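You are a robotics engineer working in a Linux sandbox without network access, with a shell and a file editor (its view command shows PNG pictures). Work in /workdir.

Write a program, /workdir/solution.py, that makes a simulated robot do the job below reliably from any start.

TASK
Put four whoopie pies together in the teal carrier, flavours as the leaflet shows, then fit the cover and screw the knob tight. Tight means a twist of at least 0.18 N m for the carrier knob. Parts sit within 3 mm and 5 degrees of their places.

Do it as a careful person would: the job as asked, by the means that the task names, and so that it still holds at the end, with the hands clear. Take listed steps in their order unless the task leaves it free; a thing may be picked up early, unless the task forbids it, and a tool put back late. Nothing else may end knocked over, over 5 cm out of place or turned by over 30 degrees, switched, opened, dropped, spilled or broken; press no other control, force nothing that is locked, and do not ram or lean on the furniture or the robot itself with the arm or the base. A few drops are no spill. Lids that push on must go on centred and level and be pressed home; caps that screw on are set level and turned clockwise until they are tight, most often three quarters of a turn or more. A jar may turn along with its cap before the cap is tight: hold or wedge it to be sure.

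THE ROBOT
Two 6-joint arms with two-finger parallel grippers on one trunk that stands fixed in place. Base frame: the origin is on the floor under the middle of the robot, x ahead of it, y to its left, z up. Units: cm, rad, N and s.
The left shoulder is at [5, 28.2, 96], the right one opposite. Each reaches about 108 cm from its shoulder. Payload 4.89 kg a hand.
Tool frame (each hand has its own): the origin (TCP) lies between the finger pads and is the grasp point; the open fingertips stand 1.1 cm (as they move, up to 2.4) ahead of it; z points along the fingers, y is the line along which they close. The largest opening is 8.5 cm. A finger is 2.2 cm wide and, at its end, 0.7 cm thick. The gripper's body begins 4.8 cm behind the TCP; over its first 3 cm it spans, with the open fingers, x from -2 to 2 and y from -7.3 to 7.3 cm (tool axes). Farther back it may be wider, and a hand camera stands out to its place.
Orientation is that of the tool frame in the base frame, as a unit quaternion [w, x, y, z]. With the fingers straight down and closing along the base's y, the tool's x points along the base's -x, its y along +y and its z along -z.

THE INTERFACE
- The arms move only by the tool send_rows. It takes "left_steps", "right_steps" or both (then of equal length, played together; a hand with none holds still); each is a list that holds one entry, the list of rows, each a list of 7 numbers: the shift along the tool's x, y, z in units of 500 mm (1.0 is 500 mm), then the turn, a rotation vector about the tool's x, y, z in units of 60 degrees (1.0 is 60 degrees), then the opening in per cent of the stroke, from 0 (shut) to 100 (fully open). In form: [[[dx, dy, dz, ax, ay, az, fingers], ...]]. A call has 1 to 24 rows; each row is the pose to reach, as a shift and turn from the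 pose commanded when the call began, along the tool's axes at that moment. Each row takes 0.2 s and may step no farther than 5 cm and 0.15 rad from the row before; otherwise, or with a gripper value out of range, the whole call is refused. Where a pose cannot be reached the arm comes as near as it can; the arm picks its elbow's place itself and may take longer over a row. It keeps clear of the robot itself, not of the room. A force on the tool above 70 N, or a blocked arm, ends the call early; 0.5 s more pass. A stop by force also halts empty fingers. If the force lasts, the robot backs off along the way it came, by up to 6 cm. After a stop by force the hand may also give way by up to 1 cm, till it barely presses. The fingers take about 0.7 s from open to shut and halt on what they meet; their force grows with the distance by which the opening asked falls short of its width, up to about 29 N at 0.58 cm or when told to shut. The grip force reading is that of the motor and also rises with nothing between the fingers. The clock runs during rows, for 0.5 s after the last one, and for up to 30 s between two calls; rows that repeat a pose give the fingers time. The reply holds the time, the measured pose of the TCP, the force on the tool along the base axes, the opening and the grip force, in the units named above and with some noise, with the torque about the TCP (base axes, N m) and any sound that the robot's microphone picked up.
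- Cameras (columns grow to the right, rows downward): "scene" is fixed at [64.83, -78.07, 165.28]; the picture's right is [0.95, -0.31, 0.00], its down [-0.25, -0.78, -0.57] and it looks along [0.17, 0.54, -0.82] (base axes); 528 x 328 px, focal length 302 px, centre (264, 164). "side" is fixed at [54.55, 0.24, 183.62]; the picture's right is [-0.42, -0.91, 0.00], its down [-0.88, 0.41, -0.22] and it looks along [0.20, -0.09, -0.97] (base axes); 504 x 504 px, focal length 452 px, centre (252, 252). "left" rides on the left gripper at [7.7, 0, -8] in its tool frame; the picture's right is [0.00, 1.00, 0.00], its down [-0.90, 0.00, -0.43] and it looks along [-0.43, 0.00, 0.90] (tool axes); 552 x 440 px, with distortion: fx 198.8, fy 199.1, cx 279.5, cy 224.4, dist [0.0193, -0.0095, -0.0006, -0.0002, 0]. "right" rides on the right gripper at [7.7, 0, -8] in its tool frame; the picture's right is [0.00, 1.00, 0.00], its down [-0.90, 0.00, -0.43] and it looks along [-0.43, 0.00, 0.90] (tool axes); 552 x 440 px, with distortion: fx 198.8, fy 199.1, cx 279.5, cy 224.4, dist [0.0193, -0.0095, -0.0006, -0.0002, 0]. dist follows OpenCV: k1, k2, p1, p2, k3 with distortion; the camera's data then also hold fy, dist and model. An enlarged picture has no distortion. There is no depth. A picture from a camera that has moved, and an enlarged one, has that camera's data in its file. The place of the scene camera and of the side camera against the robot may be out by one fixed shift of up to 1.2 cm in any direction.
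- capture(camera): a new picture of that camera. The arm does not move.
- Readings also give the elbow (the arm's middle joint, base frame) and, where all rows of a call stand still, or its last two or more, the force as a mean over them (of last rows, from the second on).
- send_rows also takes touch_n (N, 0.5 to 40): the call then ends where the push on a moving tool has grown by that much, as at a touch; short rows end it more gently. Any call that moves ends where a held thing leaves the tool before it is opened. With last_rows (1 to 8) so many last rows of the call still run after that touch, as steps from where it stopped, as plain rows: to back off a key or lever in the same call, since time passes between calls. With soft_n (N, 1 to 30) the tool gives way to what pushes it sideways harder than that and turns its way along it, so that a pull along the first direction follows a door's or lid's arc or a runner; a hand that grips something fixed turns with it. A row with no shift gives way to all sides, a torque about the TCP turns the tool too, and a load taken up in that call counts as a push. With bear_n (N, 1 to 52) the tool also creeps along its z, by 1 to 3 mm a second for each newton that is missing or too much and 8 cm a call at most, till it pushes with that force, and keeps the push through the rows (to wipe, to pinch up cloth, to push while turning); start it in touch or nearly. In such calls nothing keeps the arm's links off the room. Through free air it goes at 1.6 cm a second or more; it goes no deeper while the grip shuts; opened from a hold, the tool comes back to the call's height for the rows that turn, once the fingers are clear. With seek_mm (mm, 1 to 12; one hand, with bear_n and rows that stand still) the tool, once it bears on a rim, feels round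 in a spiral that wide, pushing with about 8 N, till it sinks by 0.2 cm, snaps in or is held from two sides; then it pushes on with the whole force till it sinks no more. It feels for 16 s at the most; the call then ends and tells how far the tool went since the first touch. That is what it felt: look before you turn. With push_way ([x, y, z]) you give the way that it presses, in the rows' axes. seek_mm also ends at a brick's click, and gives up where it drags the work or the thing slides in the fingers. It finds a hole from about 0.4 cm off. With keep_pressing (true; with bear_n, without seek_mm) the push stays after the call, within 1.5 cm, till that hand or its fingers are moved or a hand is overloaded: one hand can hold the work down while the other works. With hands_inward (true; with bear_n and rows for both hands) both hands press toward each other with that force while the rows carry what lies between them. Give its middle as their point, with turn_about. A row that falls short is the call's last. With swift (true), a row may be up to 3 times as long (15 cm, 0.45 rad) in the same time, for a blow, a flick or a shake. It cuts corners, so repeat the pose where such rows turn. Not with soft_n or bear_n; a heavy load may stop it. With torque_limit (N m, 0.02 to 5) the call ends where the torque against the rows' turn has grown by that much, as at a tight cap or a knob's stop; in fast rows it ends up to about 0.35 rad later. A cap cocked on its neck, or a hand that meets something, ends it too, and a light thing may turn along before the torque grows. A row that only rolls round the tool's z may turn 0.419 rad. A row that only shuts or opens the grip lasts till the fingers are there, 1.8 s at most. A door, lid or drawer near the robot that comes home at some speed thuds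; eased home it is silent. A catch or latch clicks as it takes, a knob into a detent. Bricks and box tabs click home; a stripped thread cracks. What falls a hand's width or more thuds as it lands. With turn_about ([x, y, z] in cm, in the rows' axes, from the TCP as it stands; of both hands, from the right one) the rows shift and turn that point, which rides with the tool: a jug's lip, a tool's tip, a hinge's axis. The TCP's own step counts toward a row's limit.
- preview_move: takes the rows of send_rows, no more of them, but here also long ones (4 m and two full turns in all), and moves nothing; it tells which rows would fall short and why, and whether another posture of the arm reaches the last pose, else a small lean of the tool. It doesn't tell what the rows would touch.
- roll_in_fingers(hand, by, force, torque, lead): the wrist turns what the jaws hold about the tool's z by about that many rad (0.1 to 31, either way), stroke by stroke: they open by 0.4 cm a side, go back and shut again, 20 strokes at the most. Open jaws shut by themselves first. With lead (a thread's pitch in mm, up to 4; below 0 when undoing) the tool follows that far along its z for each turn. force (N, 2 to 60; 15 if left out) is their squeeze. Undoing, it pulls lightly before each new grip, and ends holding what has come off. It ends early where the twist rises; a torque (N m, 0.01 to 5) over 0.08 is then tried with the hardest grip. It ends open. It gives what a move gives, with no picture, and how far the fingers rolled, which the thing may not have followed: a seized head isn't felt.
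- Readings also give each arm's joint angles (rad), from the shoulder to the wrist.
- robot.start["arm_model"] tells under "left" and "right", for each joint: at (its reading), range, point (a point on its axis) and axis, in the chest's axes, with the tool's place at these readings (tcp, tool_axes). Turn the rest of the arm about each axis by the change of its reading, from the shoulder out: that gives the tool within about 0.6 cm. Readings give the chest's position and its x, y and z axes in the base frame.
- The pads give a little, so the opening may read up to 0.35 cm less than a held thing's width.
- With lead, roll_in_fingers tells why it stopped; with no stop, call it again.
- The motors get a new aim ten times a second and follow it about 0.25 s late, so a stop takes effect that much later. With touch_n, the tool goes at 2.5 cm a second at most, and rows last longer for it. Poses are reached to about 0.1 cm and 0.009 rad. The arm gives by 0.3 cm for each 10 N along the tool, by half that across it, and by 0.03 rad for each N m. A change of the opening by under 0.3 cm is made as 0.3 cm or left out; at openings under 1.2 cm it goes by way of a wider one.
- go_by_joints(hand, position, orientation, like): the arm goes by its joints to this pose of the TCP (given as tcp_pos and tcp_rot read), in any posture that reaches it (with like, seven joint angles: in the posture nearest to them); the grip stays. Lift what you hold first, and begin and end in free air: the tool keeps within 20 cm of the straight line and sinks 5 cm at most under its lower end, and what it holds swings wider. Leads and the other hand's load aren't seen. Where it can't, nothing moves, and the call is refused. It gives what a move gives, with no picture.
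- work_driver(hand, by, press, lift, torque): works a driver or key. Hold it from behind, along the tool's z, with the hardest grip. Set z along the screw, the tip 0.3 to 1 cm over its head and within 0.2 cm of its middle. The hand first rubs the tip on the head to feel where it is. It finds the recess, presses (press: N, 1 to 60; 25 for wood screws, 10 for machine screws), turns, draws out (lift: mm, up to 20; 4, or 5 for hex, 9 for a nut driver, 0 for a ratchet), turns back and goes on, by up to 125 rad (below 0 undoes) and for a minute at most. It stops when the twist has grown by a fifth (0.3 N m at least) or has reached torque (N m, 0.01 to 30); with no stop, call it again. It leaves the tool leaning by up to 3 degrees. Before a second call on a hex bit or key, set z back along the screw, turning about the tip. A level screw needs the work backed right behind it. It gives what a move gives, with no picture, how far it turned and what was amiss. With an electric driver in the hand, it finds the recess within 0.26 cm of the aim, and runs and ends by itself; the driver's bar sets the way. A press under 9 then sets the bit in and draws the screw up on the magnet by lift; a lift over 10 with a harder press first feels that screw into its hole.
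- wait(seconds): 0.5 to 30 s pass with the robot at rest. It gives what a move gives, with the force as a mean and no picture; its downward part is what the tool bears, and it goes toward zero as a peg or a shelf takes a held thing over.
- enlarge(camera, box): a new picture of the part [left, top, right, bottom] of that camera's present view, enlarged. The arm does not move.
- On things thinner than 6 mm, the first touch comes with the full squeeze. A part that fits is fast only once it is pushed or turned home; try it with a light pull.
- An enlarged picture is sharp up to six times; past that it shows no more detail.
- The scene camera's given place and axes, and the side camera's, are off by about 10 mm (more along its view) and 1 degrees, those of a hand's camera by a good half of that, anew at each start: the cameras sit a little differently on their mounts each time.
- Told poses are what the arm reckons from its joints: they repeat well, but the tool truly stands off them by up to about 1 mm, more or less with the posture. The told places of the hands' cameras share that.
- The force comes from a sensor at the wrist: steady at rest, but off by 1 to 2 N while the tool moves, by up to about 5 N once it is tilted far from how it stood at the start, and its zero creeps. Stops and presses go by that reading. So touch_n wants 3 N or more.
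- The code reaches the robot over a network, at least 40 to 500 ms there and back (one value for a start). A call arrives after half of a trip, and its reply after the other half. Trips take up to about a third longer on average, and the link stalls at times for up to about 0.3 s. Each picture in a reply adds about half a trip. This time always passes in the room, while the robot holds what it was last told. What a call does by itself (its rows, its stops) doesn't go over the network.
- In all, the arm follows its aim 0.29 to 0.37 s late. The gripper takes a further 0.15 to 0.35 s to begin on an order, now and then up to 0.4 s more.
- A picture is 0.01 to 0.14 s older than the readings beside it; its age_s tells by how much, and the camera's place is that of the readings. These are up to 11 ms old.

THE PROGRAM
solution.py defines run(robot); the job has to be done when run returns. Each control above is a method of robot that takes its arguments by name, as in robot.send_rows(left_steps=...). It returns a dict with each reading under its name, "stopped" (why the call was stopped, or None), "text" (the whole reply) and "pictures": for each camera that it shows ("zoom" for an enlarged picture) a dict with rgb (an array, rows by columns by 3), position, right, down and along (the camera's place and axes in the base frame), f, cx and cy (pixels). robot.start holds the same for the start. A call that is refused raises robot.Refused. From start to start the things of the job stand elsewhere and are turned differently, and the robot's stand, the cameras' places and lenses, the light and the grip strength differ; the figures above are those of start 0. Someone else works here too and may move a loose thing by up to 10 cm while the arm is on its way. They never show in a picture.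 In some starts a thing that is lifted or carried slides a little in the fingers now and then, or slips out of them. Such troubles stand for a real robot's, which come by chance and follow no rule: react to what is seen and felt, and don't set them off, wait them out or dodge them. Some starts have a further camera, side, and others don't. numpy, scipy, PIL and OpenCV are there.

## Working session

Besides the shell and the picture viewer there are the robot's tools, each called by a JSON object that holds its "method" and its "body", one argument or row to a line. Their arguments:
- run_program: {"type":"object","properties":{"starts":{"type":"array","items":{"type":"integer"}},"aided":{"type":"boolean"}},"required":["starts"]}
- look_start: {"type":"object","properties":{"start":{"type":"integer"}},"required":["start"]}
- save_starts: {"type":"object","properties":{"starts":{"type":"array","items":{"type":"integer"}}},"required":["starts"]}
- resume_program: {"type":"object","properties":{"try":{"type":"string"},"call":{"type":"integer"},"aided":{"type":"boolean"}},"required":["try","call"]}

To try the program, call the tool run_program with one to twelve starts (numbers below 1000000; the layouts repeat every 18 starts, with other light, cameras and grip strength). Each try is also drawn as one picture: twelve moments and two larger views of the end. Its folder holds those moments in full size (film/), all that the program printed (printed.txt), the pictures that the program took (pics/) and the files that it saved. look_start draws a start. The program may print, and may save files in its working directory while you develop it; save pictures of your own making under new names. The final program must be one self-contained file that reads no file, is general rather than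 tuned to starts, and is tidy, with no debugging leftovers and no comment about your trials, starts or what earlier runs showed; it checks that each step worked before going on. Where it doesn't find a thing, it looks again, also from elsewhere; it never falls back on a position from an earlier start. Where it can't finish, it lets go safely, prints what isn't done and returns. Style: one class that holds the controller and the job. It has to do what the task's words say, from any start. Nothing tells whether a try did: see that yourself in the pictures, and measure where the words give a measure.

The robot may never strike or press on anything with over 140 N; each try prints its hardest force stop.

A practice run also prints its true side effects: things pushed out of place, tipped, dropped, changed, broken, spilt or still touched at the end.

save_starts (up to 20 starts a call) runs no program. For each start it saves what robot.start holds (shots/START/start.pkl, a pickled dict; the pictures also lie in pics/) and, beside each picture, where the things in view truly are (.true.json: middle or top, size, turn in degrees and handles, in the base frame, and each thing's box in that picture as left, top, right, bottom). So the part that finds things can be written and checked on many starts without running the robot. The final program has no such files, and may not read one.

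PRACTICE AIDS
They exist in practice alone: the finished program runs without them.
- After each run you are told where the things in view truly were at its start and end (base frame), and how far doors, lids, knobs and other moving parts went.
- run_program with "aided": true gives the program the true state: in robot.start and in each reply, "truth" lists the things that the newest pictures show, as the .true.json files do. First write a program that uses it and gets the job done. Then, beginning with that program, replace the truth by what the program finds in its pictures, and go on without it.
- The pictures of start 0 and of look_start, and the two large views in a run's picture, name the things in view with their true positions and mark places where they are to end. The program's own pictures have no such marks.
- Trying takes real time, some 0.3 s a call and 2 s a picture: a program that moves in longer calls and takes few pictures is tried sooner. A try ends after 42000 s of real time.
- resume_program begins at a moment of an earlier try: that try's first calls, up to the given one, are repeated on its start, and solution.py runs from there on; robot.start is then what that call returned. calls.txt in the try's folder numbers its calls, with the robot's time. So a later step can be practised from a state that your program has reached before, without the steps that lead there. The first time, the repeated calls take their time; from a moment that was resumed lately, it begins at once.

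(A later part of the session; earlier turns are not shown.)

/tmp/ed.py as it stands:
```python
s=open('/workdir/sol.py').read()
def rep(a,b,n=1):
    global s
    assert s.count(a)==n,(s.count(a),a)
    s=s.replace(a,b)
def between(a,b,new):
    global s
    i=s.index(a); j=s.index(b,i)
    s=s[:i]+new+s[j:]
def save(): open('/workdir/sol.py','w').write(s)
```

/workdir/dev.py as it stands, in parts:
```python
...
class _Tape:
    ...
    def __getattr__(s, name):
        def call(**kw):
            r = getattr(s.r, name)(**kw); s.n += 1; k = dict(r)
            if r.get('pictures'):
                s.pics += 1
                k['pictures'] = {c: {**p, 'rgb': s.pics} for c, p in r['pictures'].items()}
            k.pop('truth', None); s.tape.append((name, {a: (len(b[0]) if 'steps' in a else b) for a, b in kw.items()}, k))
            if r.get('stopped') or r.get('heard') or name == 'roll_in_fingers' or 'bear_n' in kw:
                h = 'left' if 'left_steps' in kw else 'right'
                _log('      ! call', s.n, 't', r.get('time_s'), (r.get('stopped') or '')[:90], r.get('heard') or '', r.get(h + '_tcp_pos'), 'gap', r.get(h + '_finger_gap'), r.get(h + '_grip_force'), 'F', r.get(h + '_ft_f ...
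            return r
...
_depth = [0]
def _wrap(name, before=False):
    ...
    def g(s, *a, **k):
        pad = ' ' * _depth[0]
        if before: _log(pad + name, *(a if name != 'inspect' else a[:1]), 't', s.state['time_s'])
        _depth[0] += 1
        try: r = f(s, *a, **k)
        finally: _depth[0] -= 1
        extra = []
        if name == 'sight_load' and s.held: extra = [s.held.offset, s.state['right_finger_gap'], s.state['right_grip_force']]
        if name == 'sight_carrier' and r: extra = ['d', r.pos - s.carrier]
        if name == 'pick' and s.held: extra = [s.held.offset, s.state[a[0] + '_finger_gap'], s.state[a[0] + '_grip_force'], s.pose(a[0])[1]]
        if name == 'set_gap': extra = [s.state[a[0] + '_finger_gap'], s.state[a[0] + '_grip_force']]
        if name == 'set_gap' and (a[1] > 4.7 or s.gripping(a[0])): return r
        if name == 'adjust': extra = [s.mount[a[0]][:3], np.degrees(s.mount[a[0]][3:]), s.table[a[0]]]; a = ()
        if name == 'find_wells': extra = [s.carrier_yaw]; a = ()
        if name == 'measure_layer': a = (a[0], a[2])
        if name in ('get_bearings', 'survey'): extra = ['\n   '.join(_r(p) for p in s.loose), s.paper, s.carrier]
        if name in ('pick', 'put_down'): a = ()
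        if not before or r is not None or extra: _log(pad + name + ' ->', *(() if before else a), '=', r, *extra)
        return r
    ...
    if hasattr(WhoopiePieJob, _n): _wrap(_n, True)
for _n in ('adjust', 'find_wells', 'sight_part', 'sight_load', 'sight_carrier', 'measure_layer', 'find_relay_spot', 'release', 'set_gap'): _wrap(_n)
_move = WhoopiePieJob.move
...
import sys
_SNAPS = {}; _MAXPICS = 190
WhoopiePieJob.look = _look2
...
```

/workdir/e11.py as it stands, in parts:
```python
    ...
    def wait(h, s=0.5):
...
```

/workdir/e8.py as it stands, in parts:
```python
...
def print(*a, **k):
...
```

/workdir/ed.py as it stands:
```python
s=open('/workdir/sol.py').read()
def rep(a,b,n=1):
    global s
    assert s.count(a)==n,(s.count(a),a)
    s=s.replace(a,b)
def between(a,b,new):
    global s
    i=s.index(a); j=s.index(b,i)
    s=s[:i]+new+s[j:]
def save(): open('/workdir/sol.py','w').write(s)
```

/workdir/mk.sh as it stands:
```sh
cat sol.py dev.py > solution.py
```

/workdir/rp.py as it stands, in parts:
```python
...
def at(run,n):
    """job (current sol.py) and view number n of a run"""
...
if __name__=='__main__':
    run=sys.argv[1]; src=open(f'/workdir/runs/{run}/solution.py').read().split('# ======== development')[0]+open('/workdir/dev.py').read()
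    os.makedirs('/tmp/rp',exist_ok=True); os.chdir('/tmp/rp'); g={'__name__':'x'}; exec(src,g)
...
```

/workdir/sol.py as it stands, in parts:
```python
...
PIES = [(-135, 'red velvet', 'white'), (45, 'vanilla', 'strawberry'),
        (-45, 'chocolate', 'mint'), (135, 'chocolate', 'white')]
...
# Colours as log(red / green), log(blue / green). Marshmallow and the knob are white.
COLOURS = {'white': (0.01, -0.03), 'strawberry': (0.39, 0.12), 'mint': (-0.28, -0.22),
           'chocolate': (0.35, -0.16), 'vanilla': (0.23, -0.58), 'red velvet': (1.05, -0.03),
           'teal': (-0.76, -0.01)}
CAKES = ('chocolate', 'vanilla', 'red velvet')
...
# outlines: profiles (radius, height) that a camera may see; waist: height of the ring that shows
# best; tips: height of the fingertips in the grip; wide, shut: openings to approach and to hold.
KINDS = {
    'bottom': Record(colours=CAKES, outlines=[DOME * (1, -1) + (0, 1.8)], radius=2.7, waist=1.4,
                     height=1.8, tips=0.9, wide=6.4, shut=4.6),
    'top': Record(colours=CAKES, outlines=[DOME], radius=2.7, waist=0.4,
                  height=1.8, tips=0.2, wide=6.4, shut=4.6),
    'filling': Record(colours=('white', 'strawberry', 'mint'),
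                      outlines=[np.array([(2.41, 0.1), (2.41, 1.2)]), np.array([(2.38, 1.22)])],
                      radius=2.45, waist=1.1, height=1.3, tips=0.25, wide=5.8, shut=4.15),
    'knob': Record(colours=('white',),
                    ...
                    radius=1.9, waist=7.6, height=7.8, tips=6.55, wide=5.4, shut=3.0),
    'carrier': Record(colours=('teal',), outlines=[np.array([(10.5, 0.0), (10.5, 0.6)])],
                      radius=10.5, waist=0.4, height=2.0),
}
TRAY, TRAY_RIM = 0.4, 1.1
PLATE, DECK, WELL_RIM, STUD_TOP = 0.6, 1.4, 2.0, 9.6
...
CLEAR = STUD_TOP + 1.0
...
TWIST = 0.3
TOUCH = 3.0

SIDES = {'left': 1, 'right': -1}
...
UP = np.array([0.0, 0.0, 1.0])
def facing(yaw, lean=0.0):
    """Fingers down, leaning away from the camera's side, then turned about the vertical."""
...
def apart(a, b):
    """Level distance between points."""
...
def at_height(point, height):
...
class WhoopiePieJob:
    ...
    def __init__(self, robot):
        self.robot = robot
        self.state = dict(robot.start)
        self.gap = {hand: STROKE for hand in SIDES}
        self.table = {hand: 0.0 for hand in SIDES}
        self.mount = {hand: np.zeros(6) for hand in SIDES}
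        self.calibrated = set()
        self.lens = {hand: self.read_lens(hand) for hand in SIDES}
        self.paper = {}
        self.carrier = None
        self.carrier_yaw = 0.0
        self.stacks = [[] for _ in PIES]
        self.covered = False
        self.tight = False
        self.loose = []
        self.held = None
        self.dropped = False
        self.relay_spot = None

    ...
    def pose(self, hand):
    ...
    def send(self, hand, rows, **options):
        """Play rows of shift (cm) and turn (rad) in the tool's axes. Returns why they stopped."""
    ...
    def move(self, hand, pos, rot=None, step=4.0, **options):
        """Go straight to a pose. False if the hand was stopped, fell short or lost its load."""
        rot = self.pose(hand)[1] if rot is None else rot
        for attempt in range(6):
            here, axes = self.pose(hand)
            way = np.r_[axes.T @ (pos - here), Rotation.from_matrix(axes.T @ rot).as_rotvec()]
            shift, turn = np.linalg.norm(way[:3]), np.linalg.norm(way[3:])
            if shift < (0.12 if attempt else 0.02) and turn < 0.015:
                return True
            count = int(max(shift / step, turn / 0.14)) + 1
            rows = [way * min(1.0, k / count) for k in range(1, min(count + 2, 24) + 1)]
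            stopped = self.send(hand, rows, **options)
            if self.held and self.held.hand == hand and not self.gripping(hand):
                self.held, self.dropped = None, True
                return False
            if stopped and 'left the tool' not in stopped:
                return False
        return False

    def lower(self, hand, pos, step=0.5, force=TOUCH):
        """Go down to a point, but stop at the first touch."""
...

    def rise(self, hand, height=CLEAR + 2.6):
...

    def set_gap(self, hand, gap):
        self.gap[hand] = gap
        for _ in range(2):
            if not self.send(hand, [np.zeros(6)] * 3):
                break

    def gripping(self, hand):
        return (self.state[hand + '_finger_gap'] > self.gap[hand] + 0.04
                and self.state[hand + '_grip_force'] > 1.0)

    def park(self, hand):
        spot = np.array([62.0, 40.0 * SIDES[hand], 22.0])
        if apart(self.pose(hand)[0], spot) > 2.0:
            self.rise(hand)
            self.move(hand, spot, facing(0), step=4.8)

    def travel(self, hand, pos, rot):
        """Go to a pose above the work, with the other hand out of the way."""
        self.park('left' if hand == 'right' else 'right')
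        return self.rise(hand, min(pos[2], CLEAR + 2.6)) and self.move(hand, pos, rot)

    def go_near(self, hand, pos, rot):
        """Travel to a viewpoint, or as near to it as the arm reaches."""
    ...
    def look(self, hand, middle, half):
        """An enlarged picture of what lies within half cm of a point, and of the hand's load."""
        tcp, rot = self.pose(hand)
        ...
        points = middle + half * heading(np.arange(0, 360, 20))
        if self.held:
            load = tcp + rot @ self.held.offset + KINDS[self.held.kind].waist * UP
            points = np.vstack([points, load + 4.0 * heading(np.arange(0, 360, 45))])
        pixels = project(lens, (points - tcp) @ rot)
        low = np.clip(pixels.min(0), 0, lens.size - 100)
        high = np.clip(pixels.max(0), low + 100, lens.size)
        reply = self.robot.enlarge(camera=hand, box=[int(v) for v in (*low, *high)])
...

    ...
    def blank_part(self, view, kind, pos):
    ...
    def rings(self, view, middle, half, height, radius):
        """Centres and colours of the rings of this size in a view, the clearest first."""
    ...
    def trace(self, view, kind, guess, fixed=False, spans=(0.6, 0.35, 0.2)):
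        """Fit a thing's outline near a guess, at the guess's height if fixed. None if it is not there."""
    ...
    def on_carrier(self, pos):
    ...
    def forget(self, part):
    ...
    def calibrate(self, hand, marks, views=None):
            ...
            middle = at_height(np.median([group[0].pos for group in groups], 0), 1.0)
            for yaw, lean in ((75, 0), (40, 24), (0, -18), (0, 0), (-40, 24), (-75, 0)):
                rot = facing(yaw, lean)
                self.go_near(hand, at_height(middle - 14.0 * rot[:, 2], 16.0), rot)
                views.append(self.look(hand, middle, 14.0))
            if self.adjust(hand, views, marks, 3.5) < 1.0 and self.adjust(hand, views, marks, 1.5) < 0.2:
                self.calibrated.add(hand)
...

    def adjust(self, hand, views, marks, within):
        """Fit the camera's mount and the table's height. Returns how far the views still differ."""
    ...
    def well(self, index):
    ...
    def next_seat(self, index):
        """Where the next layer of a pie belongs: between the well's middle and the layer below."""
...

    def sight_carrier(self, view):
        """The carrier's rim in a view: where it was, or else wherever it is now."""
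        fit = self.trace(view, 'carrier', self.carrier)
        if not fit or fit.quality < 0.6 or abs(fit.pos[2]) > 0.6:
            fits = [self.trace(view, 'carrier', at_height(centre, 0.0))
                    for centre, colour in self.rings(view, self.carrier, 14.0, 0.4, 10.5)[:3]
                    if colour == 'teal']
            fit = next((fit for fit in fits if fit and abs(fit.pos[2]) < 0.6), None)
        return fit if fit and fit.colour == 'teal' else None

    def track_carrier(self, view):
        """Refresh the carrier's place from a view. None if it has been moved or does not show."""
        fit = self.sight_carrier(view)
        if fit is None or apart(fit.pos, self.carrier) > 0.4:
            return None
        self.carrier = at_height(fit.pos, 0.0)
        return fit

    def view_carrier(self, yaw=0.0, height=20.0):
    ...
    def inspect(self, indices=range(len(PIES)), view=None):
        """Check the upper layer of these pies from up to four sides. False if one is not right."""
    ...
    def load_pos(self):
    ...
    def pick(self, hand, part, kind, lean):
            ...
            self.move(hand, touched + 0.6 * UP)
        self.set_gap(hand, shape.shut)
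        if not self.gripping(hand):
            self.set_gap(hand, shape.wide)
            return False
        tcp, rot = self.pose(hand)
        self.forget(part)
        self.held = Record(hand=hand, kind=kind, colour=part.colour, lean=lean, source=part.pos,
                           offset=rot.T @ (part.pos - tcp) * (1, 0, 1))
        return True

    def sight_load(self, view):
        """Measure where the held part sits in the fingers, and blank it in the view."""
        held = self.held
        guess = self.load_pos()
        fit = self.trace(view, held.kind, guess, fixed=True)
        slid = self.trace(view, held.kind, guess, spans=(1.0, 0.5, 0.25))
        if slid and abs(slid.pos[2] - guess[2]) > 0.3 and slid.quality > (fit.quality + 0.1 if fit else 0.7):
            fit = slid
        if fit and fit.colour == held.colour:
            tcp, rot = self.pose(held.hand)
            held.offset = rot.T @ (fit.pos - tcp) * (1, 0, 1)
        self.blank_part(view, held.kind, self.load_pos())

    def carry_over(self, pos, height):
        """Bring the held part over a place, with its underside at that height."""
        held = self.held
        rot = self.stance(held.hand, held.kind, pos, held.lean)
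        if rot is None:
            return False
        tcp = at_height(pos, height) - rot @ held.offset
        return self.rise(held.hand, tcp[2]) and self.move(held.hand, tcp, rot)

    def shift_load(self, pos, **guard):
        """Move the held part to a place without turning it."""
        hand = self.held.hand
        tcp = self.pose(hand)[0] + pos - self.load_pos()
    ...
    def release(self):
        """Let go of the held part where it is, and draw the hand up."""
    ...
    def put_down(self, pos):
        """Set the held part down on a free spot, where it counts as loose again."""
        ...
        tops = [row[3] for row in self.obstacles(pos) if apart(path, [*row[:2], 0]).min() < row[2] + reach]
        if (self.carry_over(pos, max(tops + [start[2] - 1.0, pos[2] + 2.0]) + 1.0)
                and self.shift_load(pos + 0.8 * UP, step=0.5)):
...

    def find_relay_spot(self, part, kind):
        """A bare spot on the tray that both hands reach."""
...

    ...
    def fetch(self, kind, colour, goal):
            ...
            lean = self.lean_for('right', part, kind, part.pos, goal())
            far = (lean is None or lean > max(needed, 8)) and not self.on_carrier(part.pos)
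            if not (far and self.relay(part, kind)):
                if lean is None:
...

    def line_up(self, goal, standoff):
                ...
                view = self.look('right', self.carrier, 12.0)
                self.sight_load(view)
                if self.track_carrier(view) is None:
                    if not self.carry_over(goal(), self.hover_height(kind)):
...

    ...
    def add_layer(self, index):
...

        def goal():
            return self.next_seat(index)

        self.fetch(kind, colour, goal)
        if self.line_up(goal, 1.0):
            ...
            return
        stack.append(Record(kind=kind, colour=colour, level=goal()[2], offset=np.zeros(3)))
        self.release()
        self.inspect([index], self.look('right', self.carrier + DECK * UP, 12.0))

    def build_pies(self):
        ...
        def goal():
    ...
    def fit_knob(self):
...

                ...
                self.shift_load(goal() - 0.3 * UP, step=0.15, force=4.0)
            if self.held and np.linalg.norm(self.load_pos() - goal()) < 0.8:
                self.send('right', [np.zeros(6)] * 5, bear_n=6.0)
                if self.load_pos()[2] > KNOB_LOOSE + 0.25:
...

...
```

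```bash
cd /workdir && cat > /tmp/p1.py <<'EOF'
exec(open('/workdir/ed.py').read())
rep("""COLOURS = {'white': (0.01, -0.03), 'strawberry': (0.39, 0.12), 'mint': (-0.28, -0.22),
           'chocolate': (0.35, -0.16), 'vanilla': (0.23, -0.58), 'red velvet': (1.05, -0.03),
           'teal': (-0.76, -0.01)}""","""COLOURS = {'white': (0.02, -0.04), 'strawberry': (0.4, 0.12), 'mint': (-0.29, -0.23),
           'chocolate': (0.37, -0.18), 'vanilla': (0.24, -0.59), 'red velvet': (1.08, -0.04),
           'teal': (-0.5, 0.0)}""")
rep("tips=0.9, wide=6.4, shut=4.6","tips=0.9, wide=6.4, shut=5.0")
rep("tips=0.2, wide=6.4, shut=4.6","tips=0.2, wide=6.4, shut=5.0")
rep("wide=5.8, shut=4.15","wide=5.8, shut=4.55")
rep("""    'carrier': Record(colours=('teal',), outlines=[np.array([(10.5, 0.0), (10.5, 0.6)])],
""","""    'carrier': Record(colours=('teal',),
                      outlines=[np.array([(10.5, 0.0), (10.5, 0.6), (9.5, 1.4)])],
""")
rep("# best; tips: height of the fingertips in the grip; wide, shut: openings to approach and to hold.\n",
"# best; tips: height of the fingertips in the grip; wide, shut: openings to approach and to hold.\n# Cake and cream dent easily, so they are held with only 1 to 2 N.\n")
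between("        for attempt in range(6):\n            here, axes","    def lower(",'''        for attempt in range(12):
            here, axes = self.pose(hand)
            way = np.r_[axes.T @ (pos - here), Rotation.from_matrix(axes.T @ rot).as_rotvec()]
            shift, turn = np.linalg.norm(way[:3]), np.linalg.norm(way[3:])
            if shift < (0.12 if attempt else 0.02) and turn < 0.015:
                return True
            count = int(max(shift / step, turn / 0.14)) + 1
            rows = [way * min(1.0, k / count) for k in range(1, min(count + 2, 24) + 1)]
            stopped = self.send(hand, rows, **options)
            if stopped and 'left the tool' not in stopped:
                return False
            if stopped and self.held and not self.keeps_load():
                return False
            if not stopped and attempt > 1 and np.linalg.norm(self.pose(hand)[0] - here) < 0.03:
                return False
        return False

''')
between("    def set_gap(","    def park(",'''    def set_gap(self, hand, gap):
        """Open or shut the fingers, and wait until they have come to rest."""
        self.gap[hand] = gap
        for _ in range(6):
            stopped = self.send(hand, [np.zeros(6)] * 3)
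            before = self.state[hand + '_finger_gap']
            self.state.update(self.robot.wait(seconds=0.5))
            now = self.state[hand + '_finger_gap']
            there = abs(now - gap) < 0.3 or self.state[hand + '_grip_force'] > FIRM_GRIP
            if there and not stopped and abs(now - before) < 0.1:
                return

    def squeezes(self, hand):
        """Whether the fingers press on something. A light grip shows only in a mean of readings."""
        forces = [self.state[hand + '_grip_force']]
        while len(forces) < 5 and np.mean(forces) < 1.0:
            self.state.update(self.robot.wait(seconds=0.5))
            forces.append(self.state[hand + '_grip_force'])
        return np.mean(forces) > 0.4

''')
rep("TOUCH = 3.0\n","TOUCH, FIRM_GRIP = 3.0, 8.0\n")
# calibration views
rep("""            for yaw, lean in ((75, 0), (40, 24), (0, -18), (0, 0), (-40, 24), (-75, 0)):
                rot = facing(yaw, lean)
                self.go_near(hand, at_height(middle - 14.0 * rot[:, 2], 16.0), rot)
""","""            for yaw, lean, height in ((75, 0, 15), (40, 20, 16), (0, -18, 16), (0, 0, 27), (0, 0, 14),
                                      (-40, 20, 16), (-75, 0, 15)):
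                rot = facing(yaw, lean)
                self.go_near(hand, at_height(middle - 14.0 * rot[:, 2], height), rot)
""")
rep("self.adjust(hand, views, marks, 3.5) < 1.0 and self.adjust(hand, views, marks, 1.5) < 0.2","self.adjust(hand, views, marks, 3.5) < 0.5 and self.adjust(hand, views, marks, 0.8) < 0.08")
between("    def sight_carrier(","    def track_carrier(",'''    def sight_carrier(self, view):
        """The carrier's rim in a view: where it was, or else wherever it is now."""
        def rim(guess):
            bare = Record(**{**vars(view), 'free': view.free.copy()})
            for index, stack in enumerate(self.stacks):
                for layer in stack:
                    seat = self.well(index) - self.carrier + layer.level * UP
                    self.blank_part(bare, layer.kind, at_height(guess, 0.0) + seat)
            fit = self.trace(bare, 'carrier', at_height(guess, 0.0))
            if fit is None or fit.quality < 0.6 or abs(fit.pos[2]) > 0.6:
                return None
            fit.view = view
            return fit

        return rim(self.carrier) or next(filter(None, (
            rim(centre) for centre, _ in self.rings(view, self.carrier, 14.0, 0.4, 10.5)[:3])), None)

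''')
rep("""        self.set_gap(hand, shape.shut)
        if not self.gripping(hand):
            self.set_gap(hand, shape.wide)
            return False
        tcp, rot = self.pose(hand)
        self.forget(part)
        self.held = Record(hand=hand, kind=kind, colour=part.colour, lean=lean, source=part.pos,
                           offset=rot.T @ (part.pos - tcp) * (1, 0, 1))
        return True
""","""        self.set_gap(hand, shape.shut)
        tcp, rot = self.pose(hand)
        self.forget(part)
        self.held = Record(hand=hand, kind=kind, colour=part.colour, lean=lean, source=part.pos,
                           offset=rot.T @ (part.pos - tcp) * (1, 0, 1))
        return self.shift_load(part.pos + 2.5 * UP) and self.keeps_load()
""")
between("    def sight_load(","    def carry_over(",'''    def sight_load(self, view):
        """Measure where the held part sits in the fingers, and blank it. False if it is gone."""
        held = self.held
        guess = self.load_pos()
        fit = self.trace(view, held.kind, guess, fixed=True)
        slid = self.trace(view, held.kind, guess, spans=(1.0, 0.5, 0.25))
        if (slid and 0.3 < abs(slid.pos[2] - guess[2]) < 1.5
                and slid.quality > (fit.quality + 0.1 if fit else 0.7)):
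            fit = slid
        if fit and fit.colour == held.colour:
            tcp, rot = self.pose(held.hand)
            held.offset = rot.T @ (fit.pos - tcp) * (1, 0, 1)
        elif not self.squeezes(held.hand):
            self.held, self.dropped = None, True
            return False
        self.blank_part(view, held.kind, self.load_pos())
        return True

    def keeps_load(self):
        """Whether the held part is still in the fingers, by feel or else by sight."""
        hand = self.held.hand
        return (self.state[hand + '_grip_force'] > 1.0
                or self.sight_load(self.look(hand, self.load_pos(), 4.0)))

''')
between("        if (self.carry_over(pos, max(tops +","    def find_relay_spot(",'''        height = max(tops + [min(start[2], CLEAR) - 1.0, pos[2] + 2.0]) + 1.0
        if (self.carry_over(pos, height) and self.keeps_load()
                and self.shift_load(pos + 0.8 * UP, step=0.5)):
            self.shift_load(pos + 0.03 * UP, step=0.15)
        if self.held and np.linalg.norm(self.load_pos() - pos) < 1.0:
            self.loose.append(self.release())

    def let_go(self):
        """Put the held part back where it came from, or else down on whatever lies under it."""
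        if self.held:
            self.put_down(self.held.source)
        if self.held:
            self.shift_load(at_height(self.load_pos(), 0.0), step=0.5)
        if self.held:
            self.loose.append(self.release())
            self.loose[-1].sure = False

''')
rep("""        if self.held:
            self.put_down(self.held.source)
        if self.held:
            raise RuntimeError(f'the {self.held.kind} cannot be put back')
        for hand in SIDES:
""","""        self.let_go()
        for hand in SIDES:
""")
rep("""            if self.held:
                self.put_down(self.held.source)
        for hand in SIDES:
            self.park(hand)""","""            self.let_go()
        for hand in SIDES:
            self.park(hand)""")
rep("""                self.sight_load(view)
                if self.track_carrier(view) is None:""","""                if not self.sight_load(view):
                    return False
                if self.track_carrier(view) is None:""")
# trim
rep("""        self.stacks = [[] for _ in PIES]
""","""        self.stacks = [[] for _ in PIES]
        self.trim = np.zeros((len(PIES), 3))
""")
rep("""        def goal():
            return self.next_seat(index)

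""","""        def goal():
            return self.next_seat(index) + self.trim[index]

""")
rep("""        stack.append(Record(kind=kind, colour=colour, level=goal()[2], offset=np.zeros(3)))
        self.release()
        self.inspect([index], self.look('right', self.carrier + DECK * UP, 12.0))
""","""        meant = at_height(self.next_seat(index) - self.well(index), 0.0)
        layer = Record(kind=kind, colour=colour, level=goal()[2], offset=meant)
        stack.append(layer)
        self.release()
        if self.inspect([index], self.look('right', self.carrier + DECK * UP, 12.0)):
            self.trim[index] = 0.0
        elif apart(layer.offset, meant) < 0.45:
            self.trim[index] += 0.7 * (meant - layer.offset)
""")
save()
s=open('/workdir/dev.py').read()
rep("        if name == 'set_gap' and (a[1] > 4.7 or s.gripping(a[0])): return r\n","        if name == 'set_gap' and s.robot.n - n0 < 5: return r\n")
rep("        pad = ' ' * _depth[0]\n","        pad = ' ' * _depth[0]; n0 = s.robot.n\n")
rep("'release', 'set_gap')","'release', 'set_gap', 'squeezes')")
rep("if r.get('stopped') or r.get('heard')","if (r.get('stopped') and 'left the tool' not in r['stopped']) or r.get('heard')")
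rep("s.state['right_finger_gap'], s.state['right_grip_force']]","s.state[s.held.hand + '_finger_gap'], s.state[s.held.hand + '_grip_force']]")
rep("_MAXPICS = 190","_MAXPICS = 230")
open('/workdir/dev.py','w').write(s)
EOF
python /tmp/p1.py && grep -n "gripping" sol.py dev.py; cat > q.py <<'EOF'
from rp import *
import sol,re
for run in ('014_start14','014_start10','014_start9','014_start3'):
    ns=[int(m) for m in re.findall(r'sight_carrier -> view(\d+) = None',open(f'runs/{run}/log.txt').read())]
    o=[]
    for n in ns:
        j,v=at(run,n); j.squeezes=lambda h:True
        if j.held: j.sight_load(v)
        f=j.sight_carrier(v)
        o.append('%d:'%n+('None' if not f else '%.2f/%.2f/%.2f'%(f.quality,f.share,np.linalg.norm(f.pos-j.carrier))))
    print(run,*o)
EOF
python q.py
```

```text
014_start14 138:1.00/0.28/0.09 143:1.00/0.28/0.08 148:1.00/0.28/0.07 158:1.00/0.28/0.06 163:1.00/0.28/0.07 168:1.00/0.28/0.07 178:1.00/0.28/0.04 183:1.00/0.28/0.06 188:1.00/0.28/0.07
014_start10 101:1.00/0.65/0.06 104:1.00/0.72/0.04 110:1.00/0.45/0.05 113:1.00/0.66/0.07 115:1.00/0.46/0.08 118:1.00/0.66/0.06 120:1.00/0.45/0.12 121:0.97/0.83/0.06 123:1.00/0.66/0.05 128:1.00/0.74/0.06 131:1.00/0.72/0.04 138:1.00/0.65/0.06 141:1.00/0.72/0.06 144:1.00/0.74/0.04 147:1.00/0.72/0.04 152:1.00/0.45/0.04 155:1.00/0.66/0.08 157:1.00/0.45/0.11 160:1.00/0.65/0.10 162:1.00/0.45/0.14 165:1.00/0.65/0.11
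014_start9 122:0.96/0.68/0.03 123:0.75/0.69/0.03 124:0.73/0.67/0.04 125:0.90/0.69/0.08 126:0.87/0.81/0.06 127:0.78/0.69/0.05 128:0.85/0.67/0.08
014_start3 120:1.00/0.68/0.03 121:0.86/0.68/0.03 122:0.87/0.70/0.06 123:0.90/0.68/0.08 124:0.83/0.81/0.09 125:0.71/0.65/0.04 126:0.89/0.69/0.07
```

```bash
cd /workdir && cat > /tmp/p1.py <<'EOF'
exec(open('/workdir/ed.py').read())
rep("""            if fit is None or fit.quality < 0.6 or abs(fit.pos[2]) > 0.6:
                return None
            fit.view = view
""","""            if fit is None or fit.quality < 0.6 or abs(fit.pos[2]) > 0.6:
                return None
            if fit.share < 0.5:
                fit = self.trace(bare, 'carrier', at_height(fit.pos, 0.0), fixed=True) or fit
            fit.view = view
""")
rep("return self.shift_load(part.pos + 2.5 * UP) and self.keeps_load()","return self.rise(hand, tcp[2] + 2.5) and self.keeps_load()")
rep("""            far = (lean is None or lean > max(needed, 8)) and not self.on_carrier(part.pos)
""","""            welcome = 0 if kind == 'knob' else 8
            far = (lean is None or lean > max(needed, welcome)) and not self.on_carrier(part.pos)
""")
rep("""            if self.held and np.linalg.norm(self.load_pos() - goal()) < 0.8:
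                self.send('right'""","""            if self.held and self.keeps_load() and np.linalg.norm(self.load_pos() - goal()) < 0.8:
                self.send('right'""")
save()
EOF
python /tmp/p1.py && sh mk.sh && python -c "import solution"
```

```text
(no output)
```

{"method": "run_program", "body": {
  "starts": [15,6,2,7],
  "aided": true
}}

```text
start 15: the program ran to its end; ended at 427 s after 222 calls; force stops 0; side effects: none; picture: runs/018_start15/film.png
truly, at the start (base frame, cm): pie carrier middle [81.7, -13.4, 78.8], turned -91.0 degrees; chocolate cake cap middle [81.6, 6.3, 75.3], turned -173.0 degrees; marshmallow filling middle [80.6, -30.9, 75.0], turned -89.0 degrees; chocolate cake cap middle [80.6, 14.8, 75.3], turned -83.0 degrees; red velvet cake cap middle [73.1, 5.2, 75.3], turned -133.0 degrees; marshmallow filling middle [64.0, -39.2, 75.0], turned -89.0 degrees; red velvet cake cap middle [89.2, 15.8, 75.3], turned -13.0 degrees; chocolate cake cap middle [79.6, 23.3, 75.3], turned -93.0 degrees; mint filling middle [63.8, -31.3, 75.0], turned -89.0 degrees; chocolate cake cap middle [71.1, 22.3, 75.3], turned 57.0 degrees; vanilla cake cap middle [72.1, 13.8, 75.3], turned -53.0 degrees; strawberry filling middle [72.1, -31.1, 75.0], turned -89.0 degrees; vanilla cake cap middle [90.2, 7.3, 75.3], turned 127.0 degrees; carrier cover middle [77.9, -47.2, 78.3], turned -89.0 degrees; carrier knob middle [88.1, 24.4, 75.9], turned -83.0 degrees; filling tray middle [74.4, -42.5, 74.5], turned -89.0 degrees
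truly, at the end (base frame, cm): pie carrier middle [81.7, -13.4, 78.8], turned -91.0 degrees; chocolate cake cap middle [77.5, -9.2, 76.3], turned -176.0 degrees; marshmallow filling middle [80.6, -30.9, 75.0], turned -89.0 degrees; chocolate cake cap middle [80.6, 14.8, 75.3], turned -83.0 degrees; red velvet cake cap middle [77.4, -17.5, 76.3], turned -134.0 degrees; marshmallow filling middle [77.4, -17.5, 77.8], turned -89.0 degrees; red velvet cake cap middle [89.2, 15.8, 75.3], turned -13.0 degrees; chocolate cake cap middle [85.9, -17.7, 76.3], turned -63.0 degrees; mint filling middle [63.8, -31.3, 75.0], turned -89.0 degrees; chocolate cake cap middle [71.1, 22.3, 75.3], turned 57.0 degrees; vanilla cake cap middle [86.0, -9.3, 76.3], turned -53.0 degrees; strawberry filling middle [85.9, -9.3, 77.8], turned -58.0 degrees; vanilla cake cap middle [90.2, 7.3, 75.3], turned 127.0 degrees; carrier cover middle [77.9, -47.2, 78.3], turned -89.0 degrees; carrier knob middle [88.1, 24.4, 75.9], turned -83.0 degrees; filling tray middle [74.4, -42.5, 74.5], turned -89.0 degrees
Stopped: the place of the filling is out of reach. Not done: 6 of the 12 pie layers, the cover, the knob.

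start 6: the program ran to its end; ended at 1141 s after 674 calls; force stops 0; side effects: none; picture: runs/018_start6/film.png
truly, at the start (base frame, cm): pie carrier middle [90.1, -17.4, 78.8], turned -100.0 degrees; chocolate cake cap middle [83.6, 9.2, 75.3], turned -166.0 degrees; marshmallow filling middle [91.6, -37.3, 75.0], turned -89.0 degrees; chocolate cake cap middle [81.5, 17.5, 75.3], turned -76.0 degrees; red velvet cake cap middle [75.2, 7.1, 75.3], turned -126.0 degrees; marshmallow filling middle [74.9, -45.7, 75.0], turned -89.0 degrees; red velvet cake cap middle [89.9, 19.6, 75.3], turned -6.0 degrees; chocolate cake cap middle [79.5, 25.9, 75.3], turned -86.0 degrees; mint filling middle [74.8, -37.7, 75.0], turned -89.0 degrees; chocolate cake cap middle [71.1, 23.9, 75.3], turned 64.0 degrees; vanilla cake cap middle [73.2, 15.5, 75.3], turned -46.0 degrees; strawberry filling middle [83.1, -37.5, 75.0], turned -89.0 degrees; vanilla cake cap middle [91.9, 11.2, 75.3], turned 134.0 degrees; carrier cover middle [88.8, -53.7, 78.3], turned -89.0 degrees; carrier knob middle [87.8, 27.9, 75.9], turned -76.0 degrees; cake tray middle [81.5, 17.5, 74.5], turned -76.0 degrees
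truly, at the end (base frame, cm): pie carrier middle [90.1, -17.4, 78.8], turned -100.0 degrees; chocolate cake cap middle [93.5, -22.3, 76.3], turned -105.0 degrees; marshmallow filling middle [86.6, -12.4, 77.8], turned -144.0 degrees; chocolate cake cap middle [86.6, -12.4, 79.4], turned -115.0 degrees; red velvet cake cap middle [85.1, -20.7, 76.3], turned -126.0 degrees; marshmallow filling middle [85.0, -20.6, 77.8], turned -89.0 degrees; red velvet cake cap middle [85.0, -20.7, 79.4], turned 5.0 degrees; chocolate cake cap middle [86.6, -12.4, 76.3], turned -101.0 degrees; mint filling middle [93.4, -22.3, 77.8], turned -99.0 degrees; chocolate cake cap middle [93.4, -22.2, 79.4], turned 14.0 degrees; vanilla cake cap middle [94.9, -13.9, 76.3], turned -41.0 degrees; strawberry filling middle [94.8, -14.0, 77.8], turned -58.0 degrees; vanilla cake cap middle [94.8, -14.0, 79.4], turned 135.0 degrees; carrier cover middle [88.9, -53.6, 78.3], turned -90.0 degrees; carrier knob middle [87.8, 27.9, 75.9], turned -76.0 degrees; filling tray middle [85.3, -49.0, 74.5], turned -89.0 degrees
Stopped: the cover does not go home. Not done: 0 of the 12 pie layers, the cover, the knob.

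start 2: the program ran to its end; ended at 1056 s after 600 calls; force stops 0; side effects: none; picture: runs/018_start2/film.png
truly, at the start (base frame, cm): pie carrier middle [83.5, -11.4, 78.8], turned 83.0 degrees; chocolate cake cap middle [74.8, 9.9, 75.3], turned 169.0 degrees; marshmallow filling middle [81.5, -35.7, 75.0], turned -79.0 degrees; chocolate cake cap middle [76.4, 18.4, 75.3], turned -101.0 degrees; red velvet cake cap middle [66.3, 11.5, 75.3], turned -151.0 degrees; marshmallow filling middle [66.5, -46.7, 75.0], turned -79.0 degrees; red velvet cake cap middle [84.8, 16.8, 75.3], turned -31.0 degrees; chocolate cake cap middle [78.0, 26.8, 75.3], turned -111.0 degrees; mint filling middle [65.0, -38.9, 75.0], turned -79.0 degrees; chocolate cake cap middle [69.5, 28.4, 75.3], turned 39.0 degrees; vanilla cake cap middle [67.9, 19.9, 75.3], turned -71.0 degrees; strawberry filling middle [73.1, -37.3, 75.0], turned -79.0 degrees; vanilla cake cap middle [83.2, 8.3, 75.3], turned 109.0 degrees; carrier cover middle [81.5, -52.3, 78.3], turned -79.0 degrees; carrier knob middle [86.4, 25.2, 75.9], turned -101.0 degrees
truly, at the end (base frame, cm): pie carrier middle [83.5, -11.4, 78.8], turned 83.0 degrees; chocolate cake cap middle [87.2, -16.2, 76.3], turned 164.0 degrees; marshmallow filling middle [79.7, -6.7, 77.8], turned -29.0 degrees; chocolate cake cap middle [87.1, -16.1, 79.4], turned -145.0 degrees; red velvet cake cap middle [78.8, -15.2, 76.3], turned -151.0 degrees; marshmallow filling middle [78.8, -15.1, 77.8], turned -79.0 degrees; red velvet cake cap middle [78.7, -15.1, 79.4], turned -19.0 degrees; chocolate cake cap middle [79.8, -6.8, 76.3], turned -113.0 degrees; mint filling middle [87.2, -16.2, 77.8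], turned -84.0 degrees; chocolate cake cap middle [79.8, -6.8, 79.4], turned 5.0 degrees; vanilla cake cap middle [88.3, -7.7, 76.3], turned -70.0 degrees; strawberry filling middle [88.1, -7.6, 77.8], turned -60.0 degrees; vanilla cake cap middle [88.0, -7.7, 79.4], turned 109.0 degrees; carrier cover middle [83.5, -11.5, 78.5], turned -124.0 degrees; carrier knob middle [86.4, 25.2, 75.9], turned -101.0 degrees; filling tray middle [77.3, -48.2, 74.5], turned -79.0 degrees
Stopped: the cover does not go home. Not done: 0 of the 12 pie layers, the cover, the knob.

start 7: the program ran to its end; ended at 1119 s after 503 calls; force stops 0; side effects: none; picture: runs/018_start7/film.png
truly, at the start (base frame, cm): pie carrier middle [80.7, -16.7, 78.8], turned -96.0 degrees; chocolate cake cap middle [80.5, 6.5, 75.3], turned -169.0 degrees; marshmallow filling middle [85.5, -35.5, 75.0], turned -91.0 degrees; chocolate cake cap middle [78.9, 14.9, 75.3], turned -79.0 degrees; red velvet cake cap middle [72.1, 4.9, 75.3], turned -129.0 degrees; marshmallow filling middle [68.5, -43.1, 75.0], turned -91.0 degrees; red velvet cake cap middle [87.4, 16.5, 75.3], turned -9.0 degrees; chocolate cake cap middle [77.3, 23.4, 75.3], turned -89.0 degrees; mint filling middle [68.7, -35.1, 75.0], turned -91.0 degrees; chocolate cake cap middle [68.9, 21.8, 75.3], turned 61.0 degrees; vanilla cake cap middle [70.5, 13.3, 75.3], turned -49.0 degrees; strawberry filling middle [77.0, -35.3, 75.0], turned -91.0 degrees; vanilla cake cap middle [89.0, 8.1, 75.3], turned 131.0 degrees; carrier cover middle [82.0, -51.7, 78.3], turned -91.0 degrees; carrier knob middle [85.8, 25.0, 75.9], turned -79.0 degrees; filling tray middle [78.7, -46.9, 74.5], turned -91.0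 degrees
truly, at the end (base frame, cm): pie carrier middle [80.7, -16.7, 78.8], turned -90.0 degrees; chocolate cake cap middle [84.8, -21.0, 76.3], turned -165.0 degrees; marshmallow filling middle [76.3, -12.4, 77.8], turned -132.0 degrees; chocolate cake cap middle [76.3, -12.3, 79.4], turned -98.0 degrees; red velvet cake cap middle [76.4, -20.9, 76.3], turned -127.0 degrees; marshmallow filling middle [76.3, -20.9, 77.8], turned -86.0 degrees; red velvet cake cap middle [76.2, -20.9, 79.4], turned -12.0 degrees; chocolate cake cap middle [76.4, -12.3, 76.3], turned -112.0 degrees; mint filling middle [84.9, -20.9, 77.8], turned -91.0 degrees; chocolate cake cap middle [84.8, -20.9, 79.4], turned 26.0 degrees; vanilla cake cap middle [84.9, -12.4, 76.3], turned -44.0 degrees; strawberry filling middle [84.9, -12.4, 77.8], turned -40.0 degrees; vanilla cake cap middle [84.8, -12.4, 79.4], turned 139.0 degrees; carrier cover middle [80.7, -16.6, 78.5], turned -90.0 degrees; carrier knob middle [80.7, -16.7, 83.9], turned -94.0 degrees; filling tray middle [78.7, -46.9, 74.5], turned -91.0 degrees
Done: four pies are in the carrier, the cover is on and the knob is tight.
```

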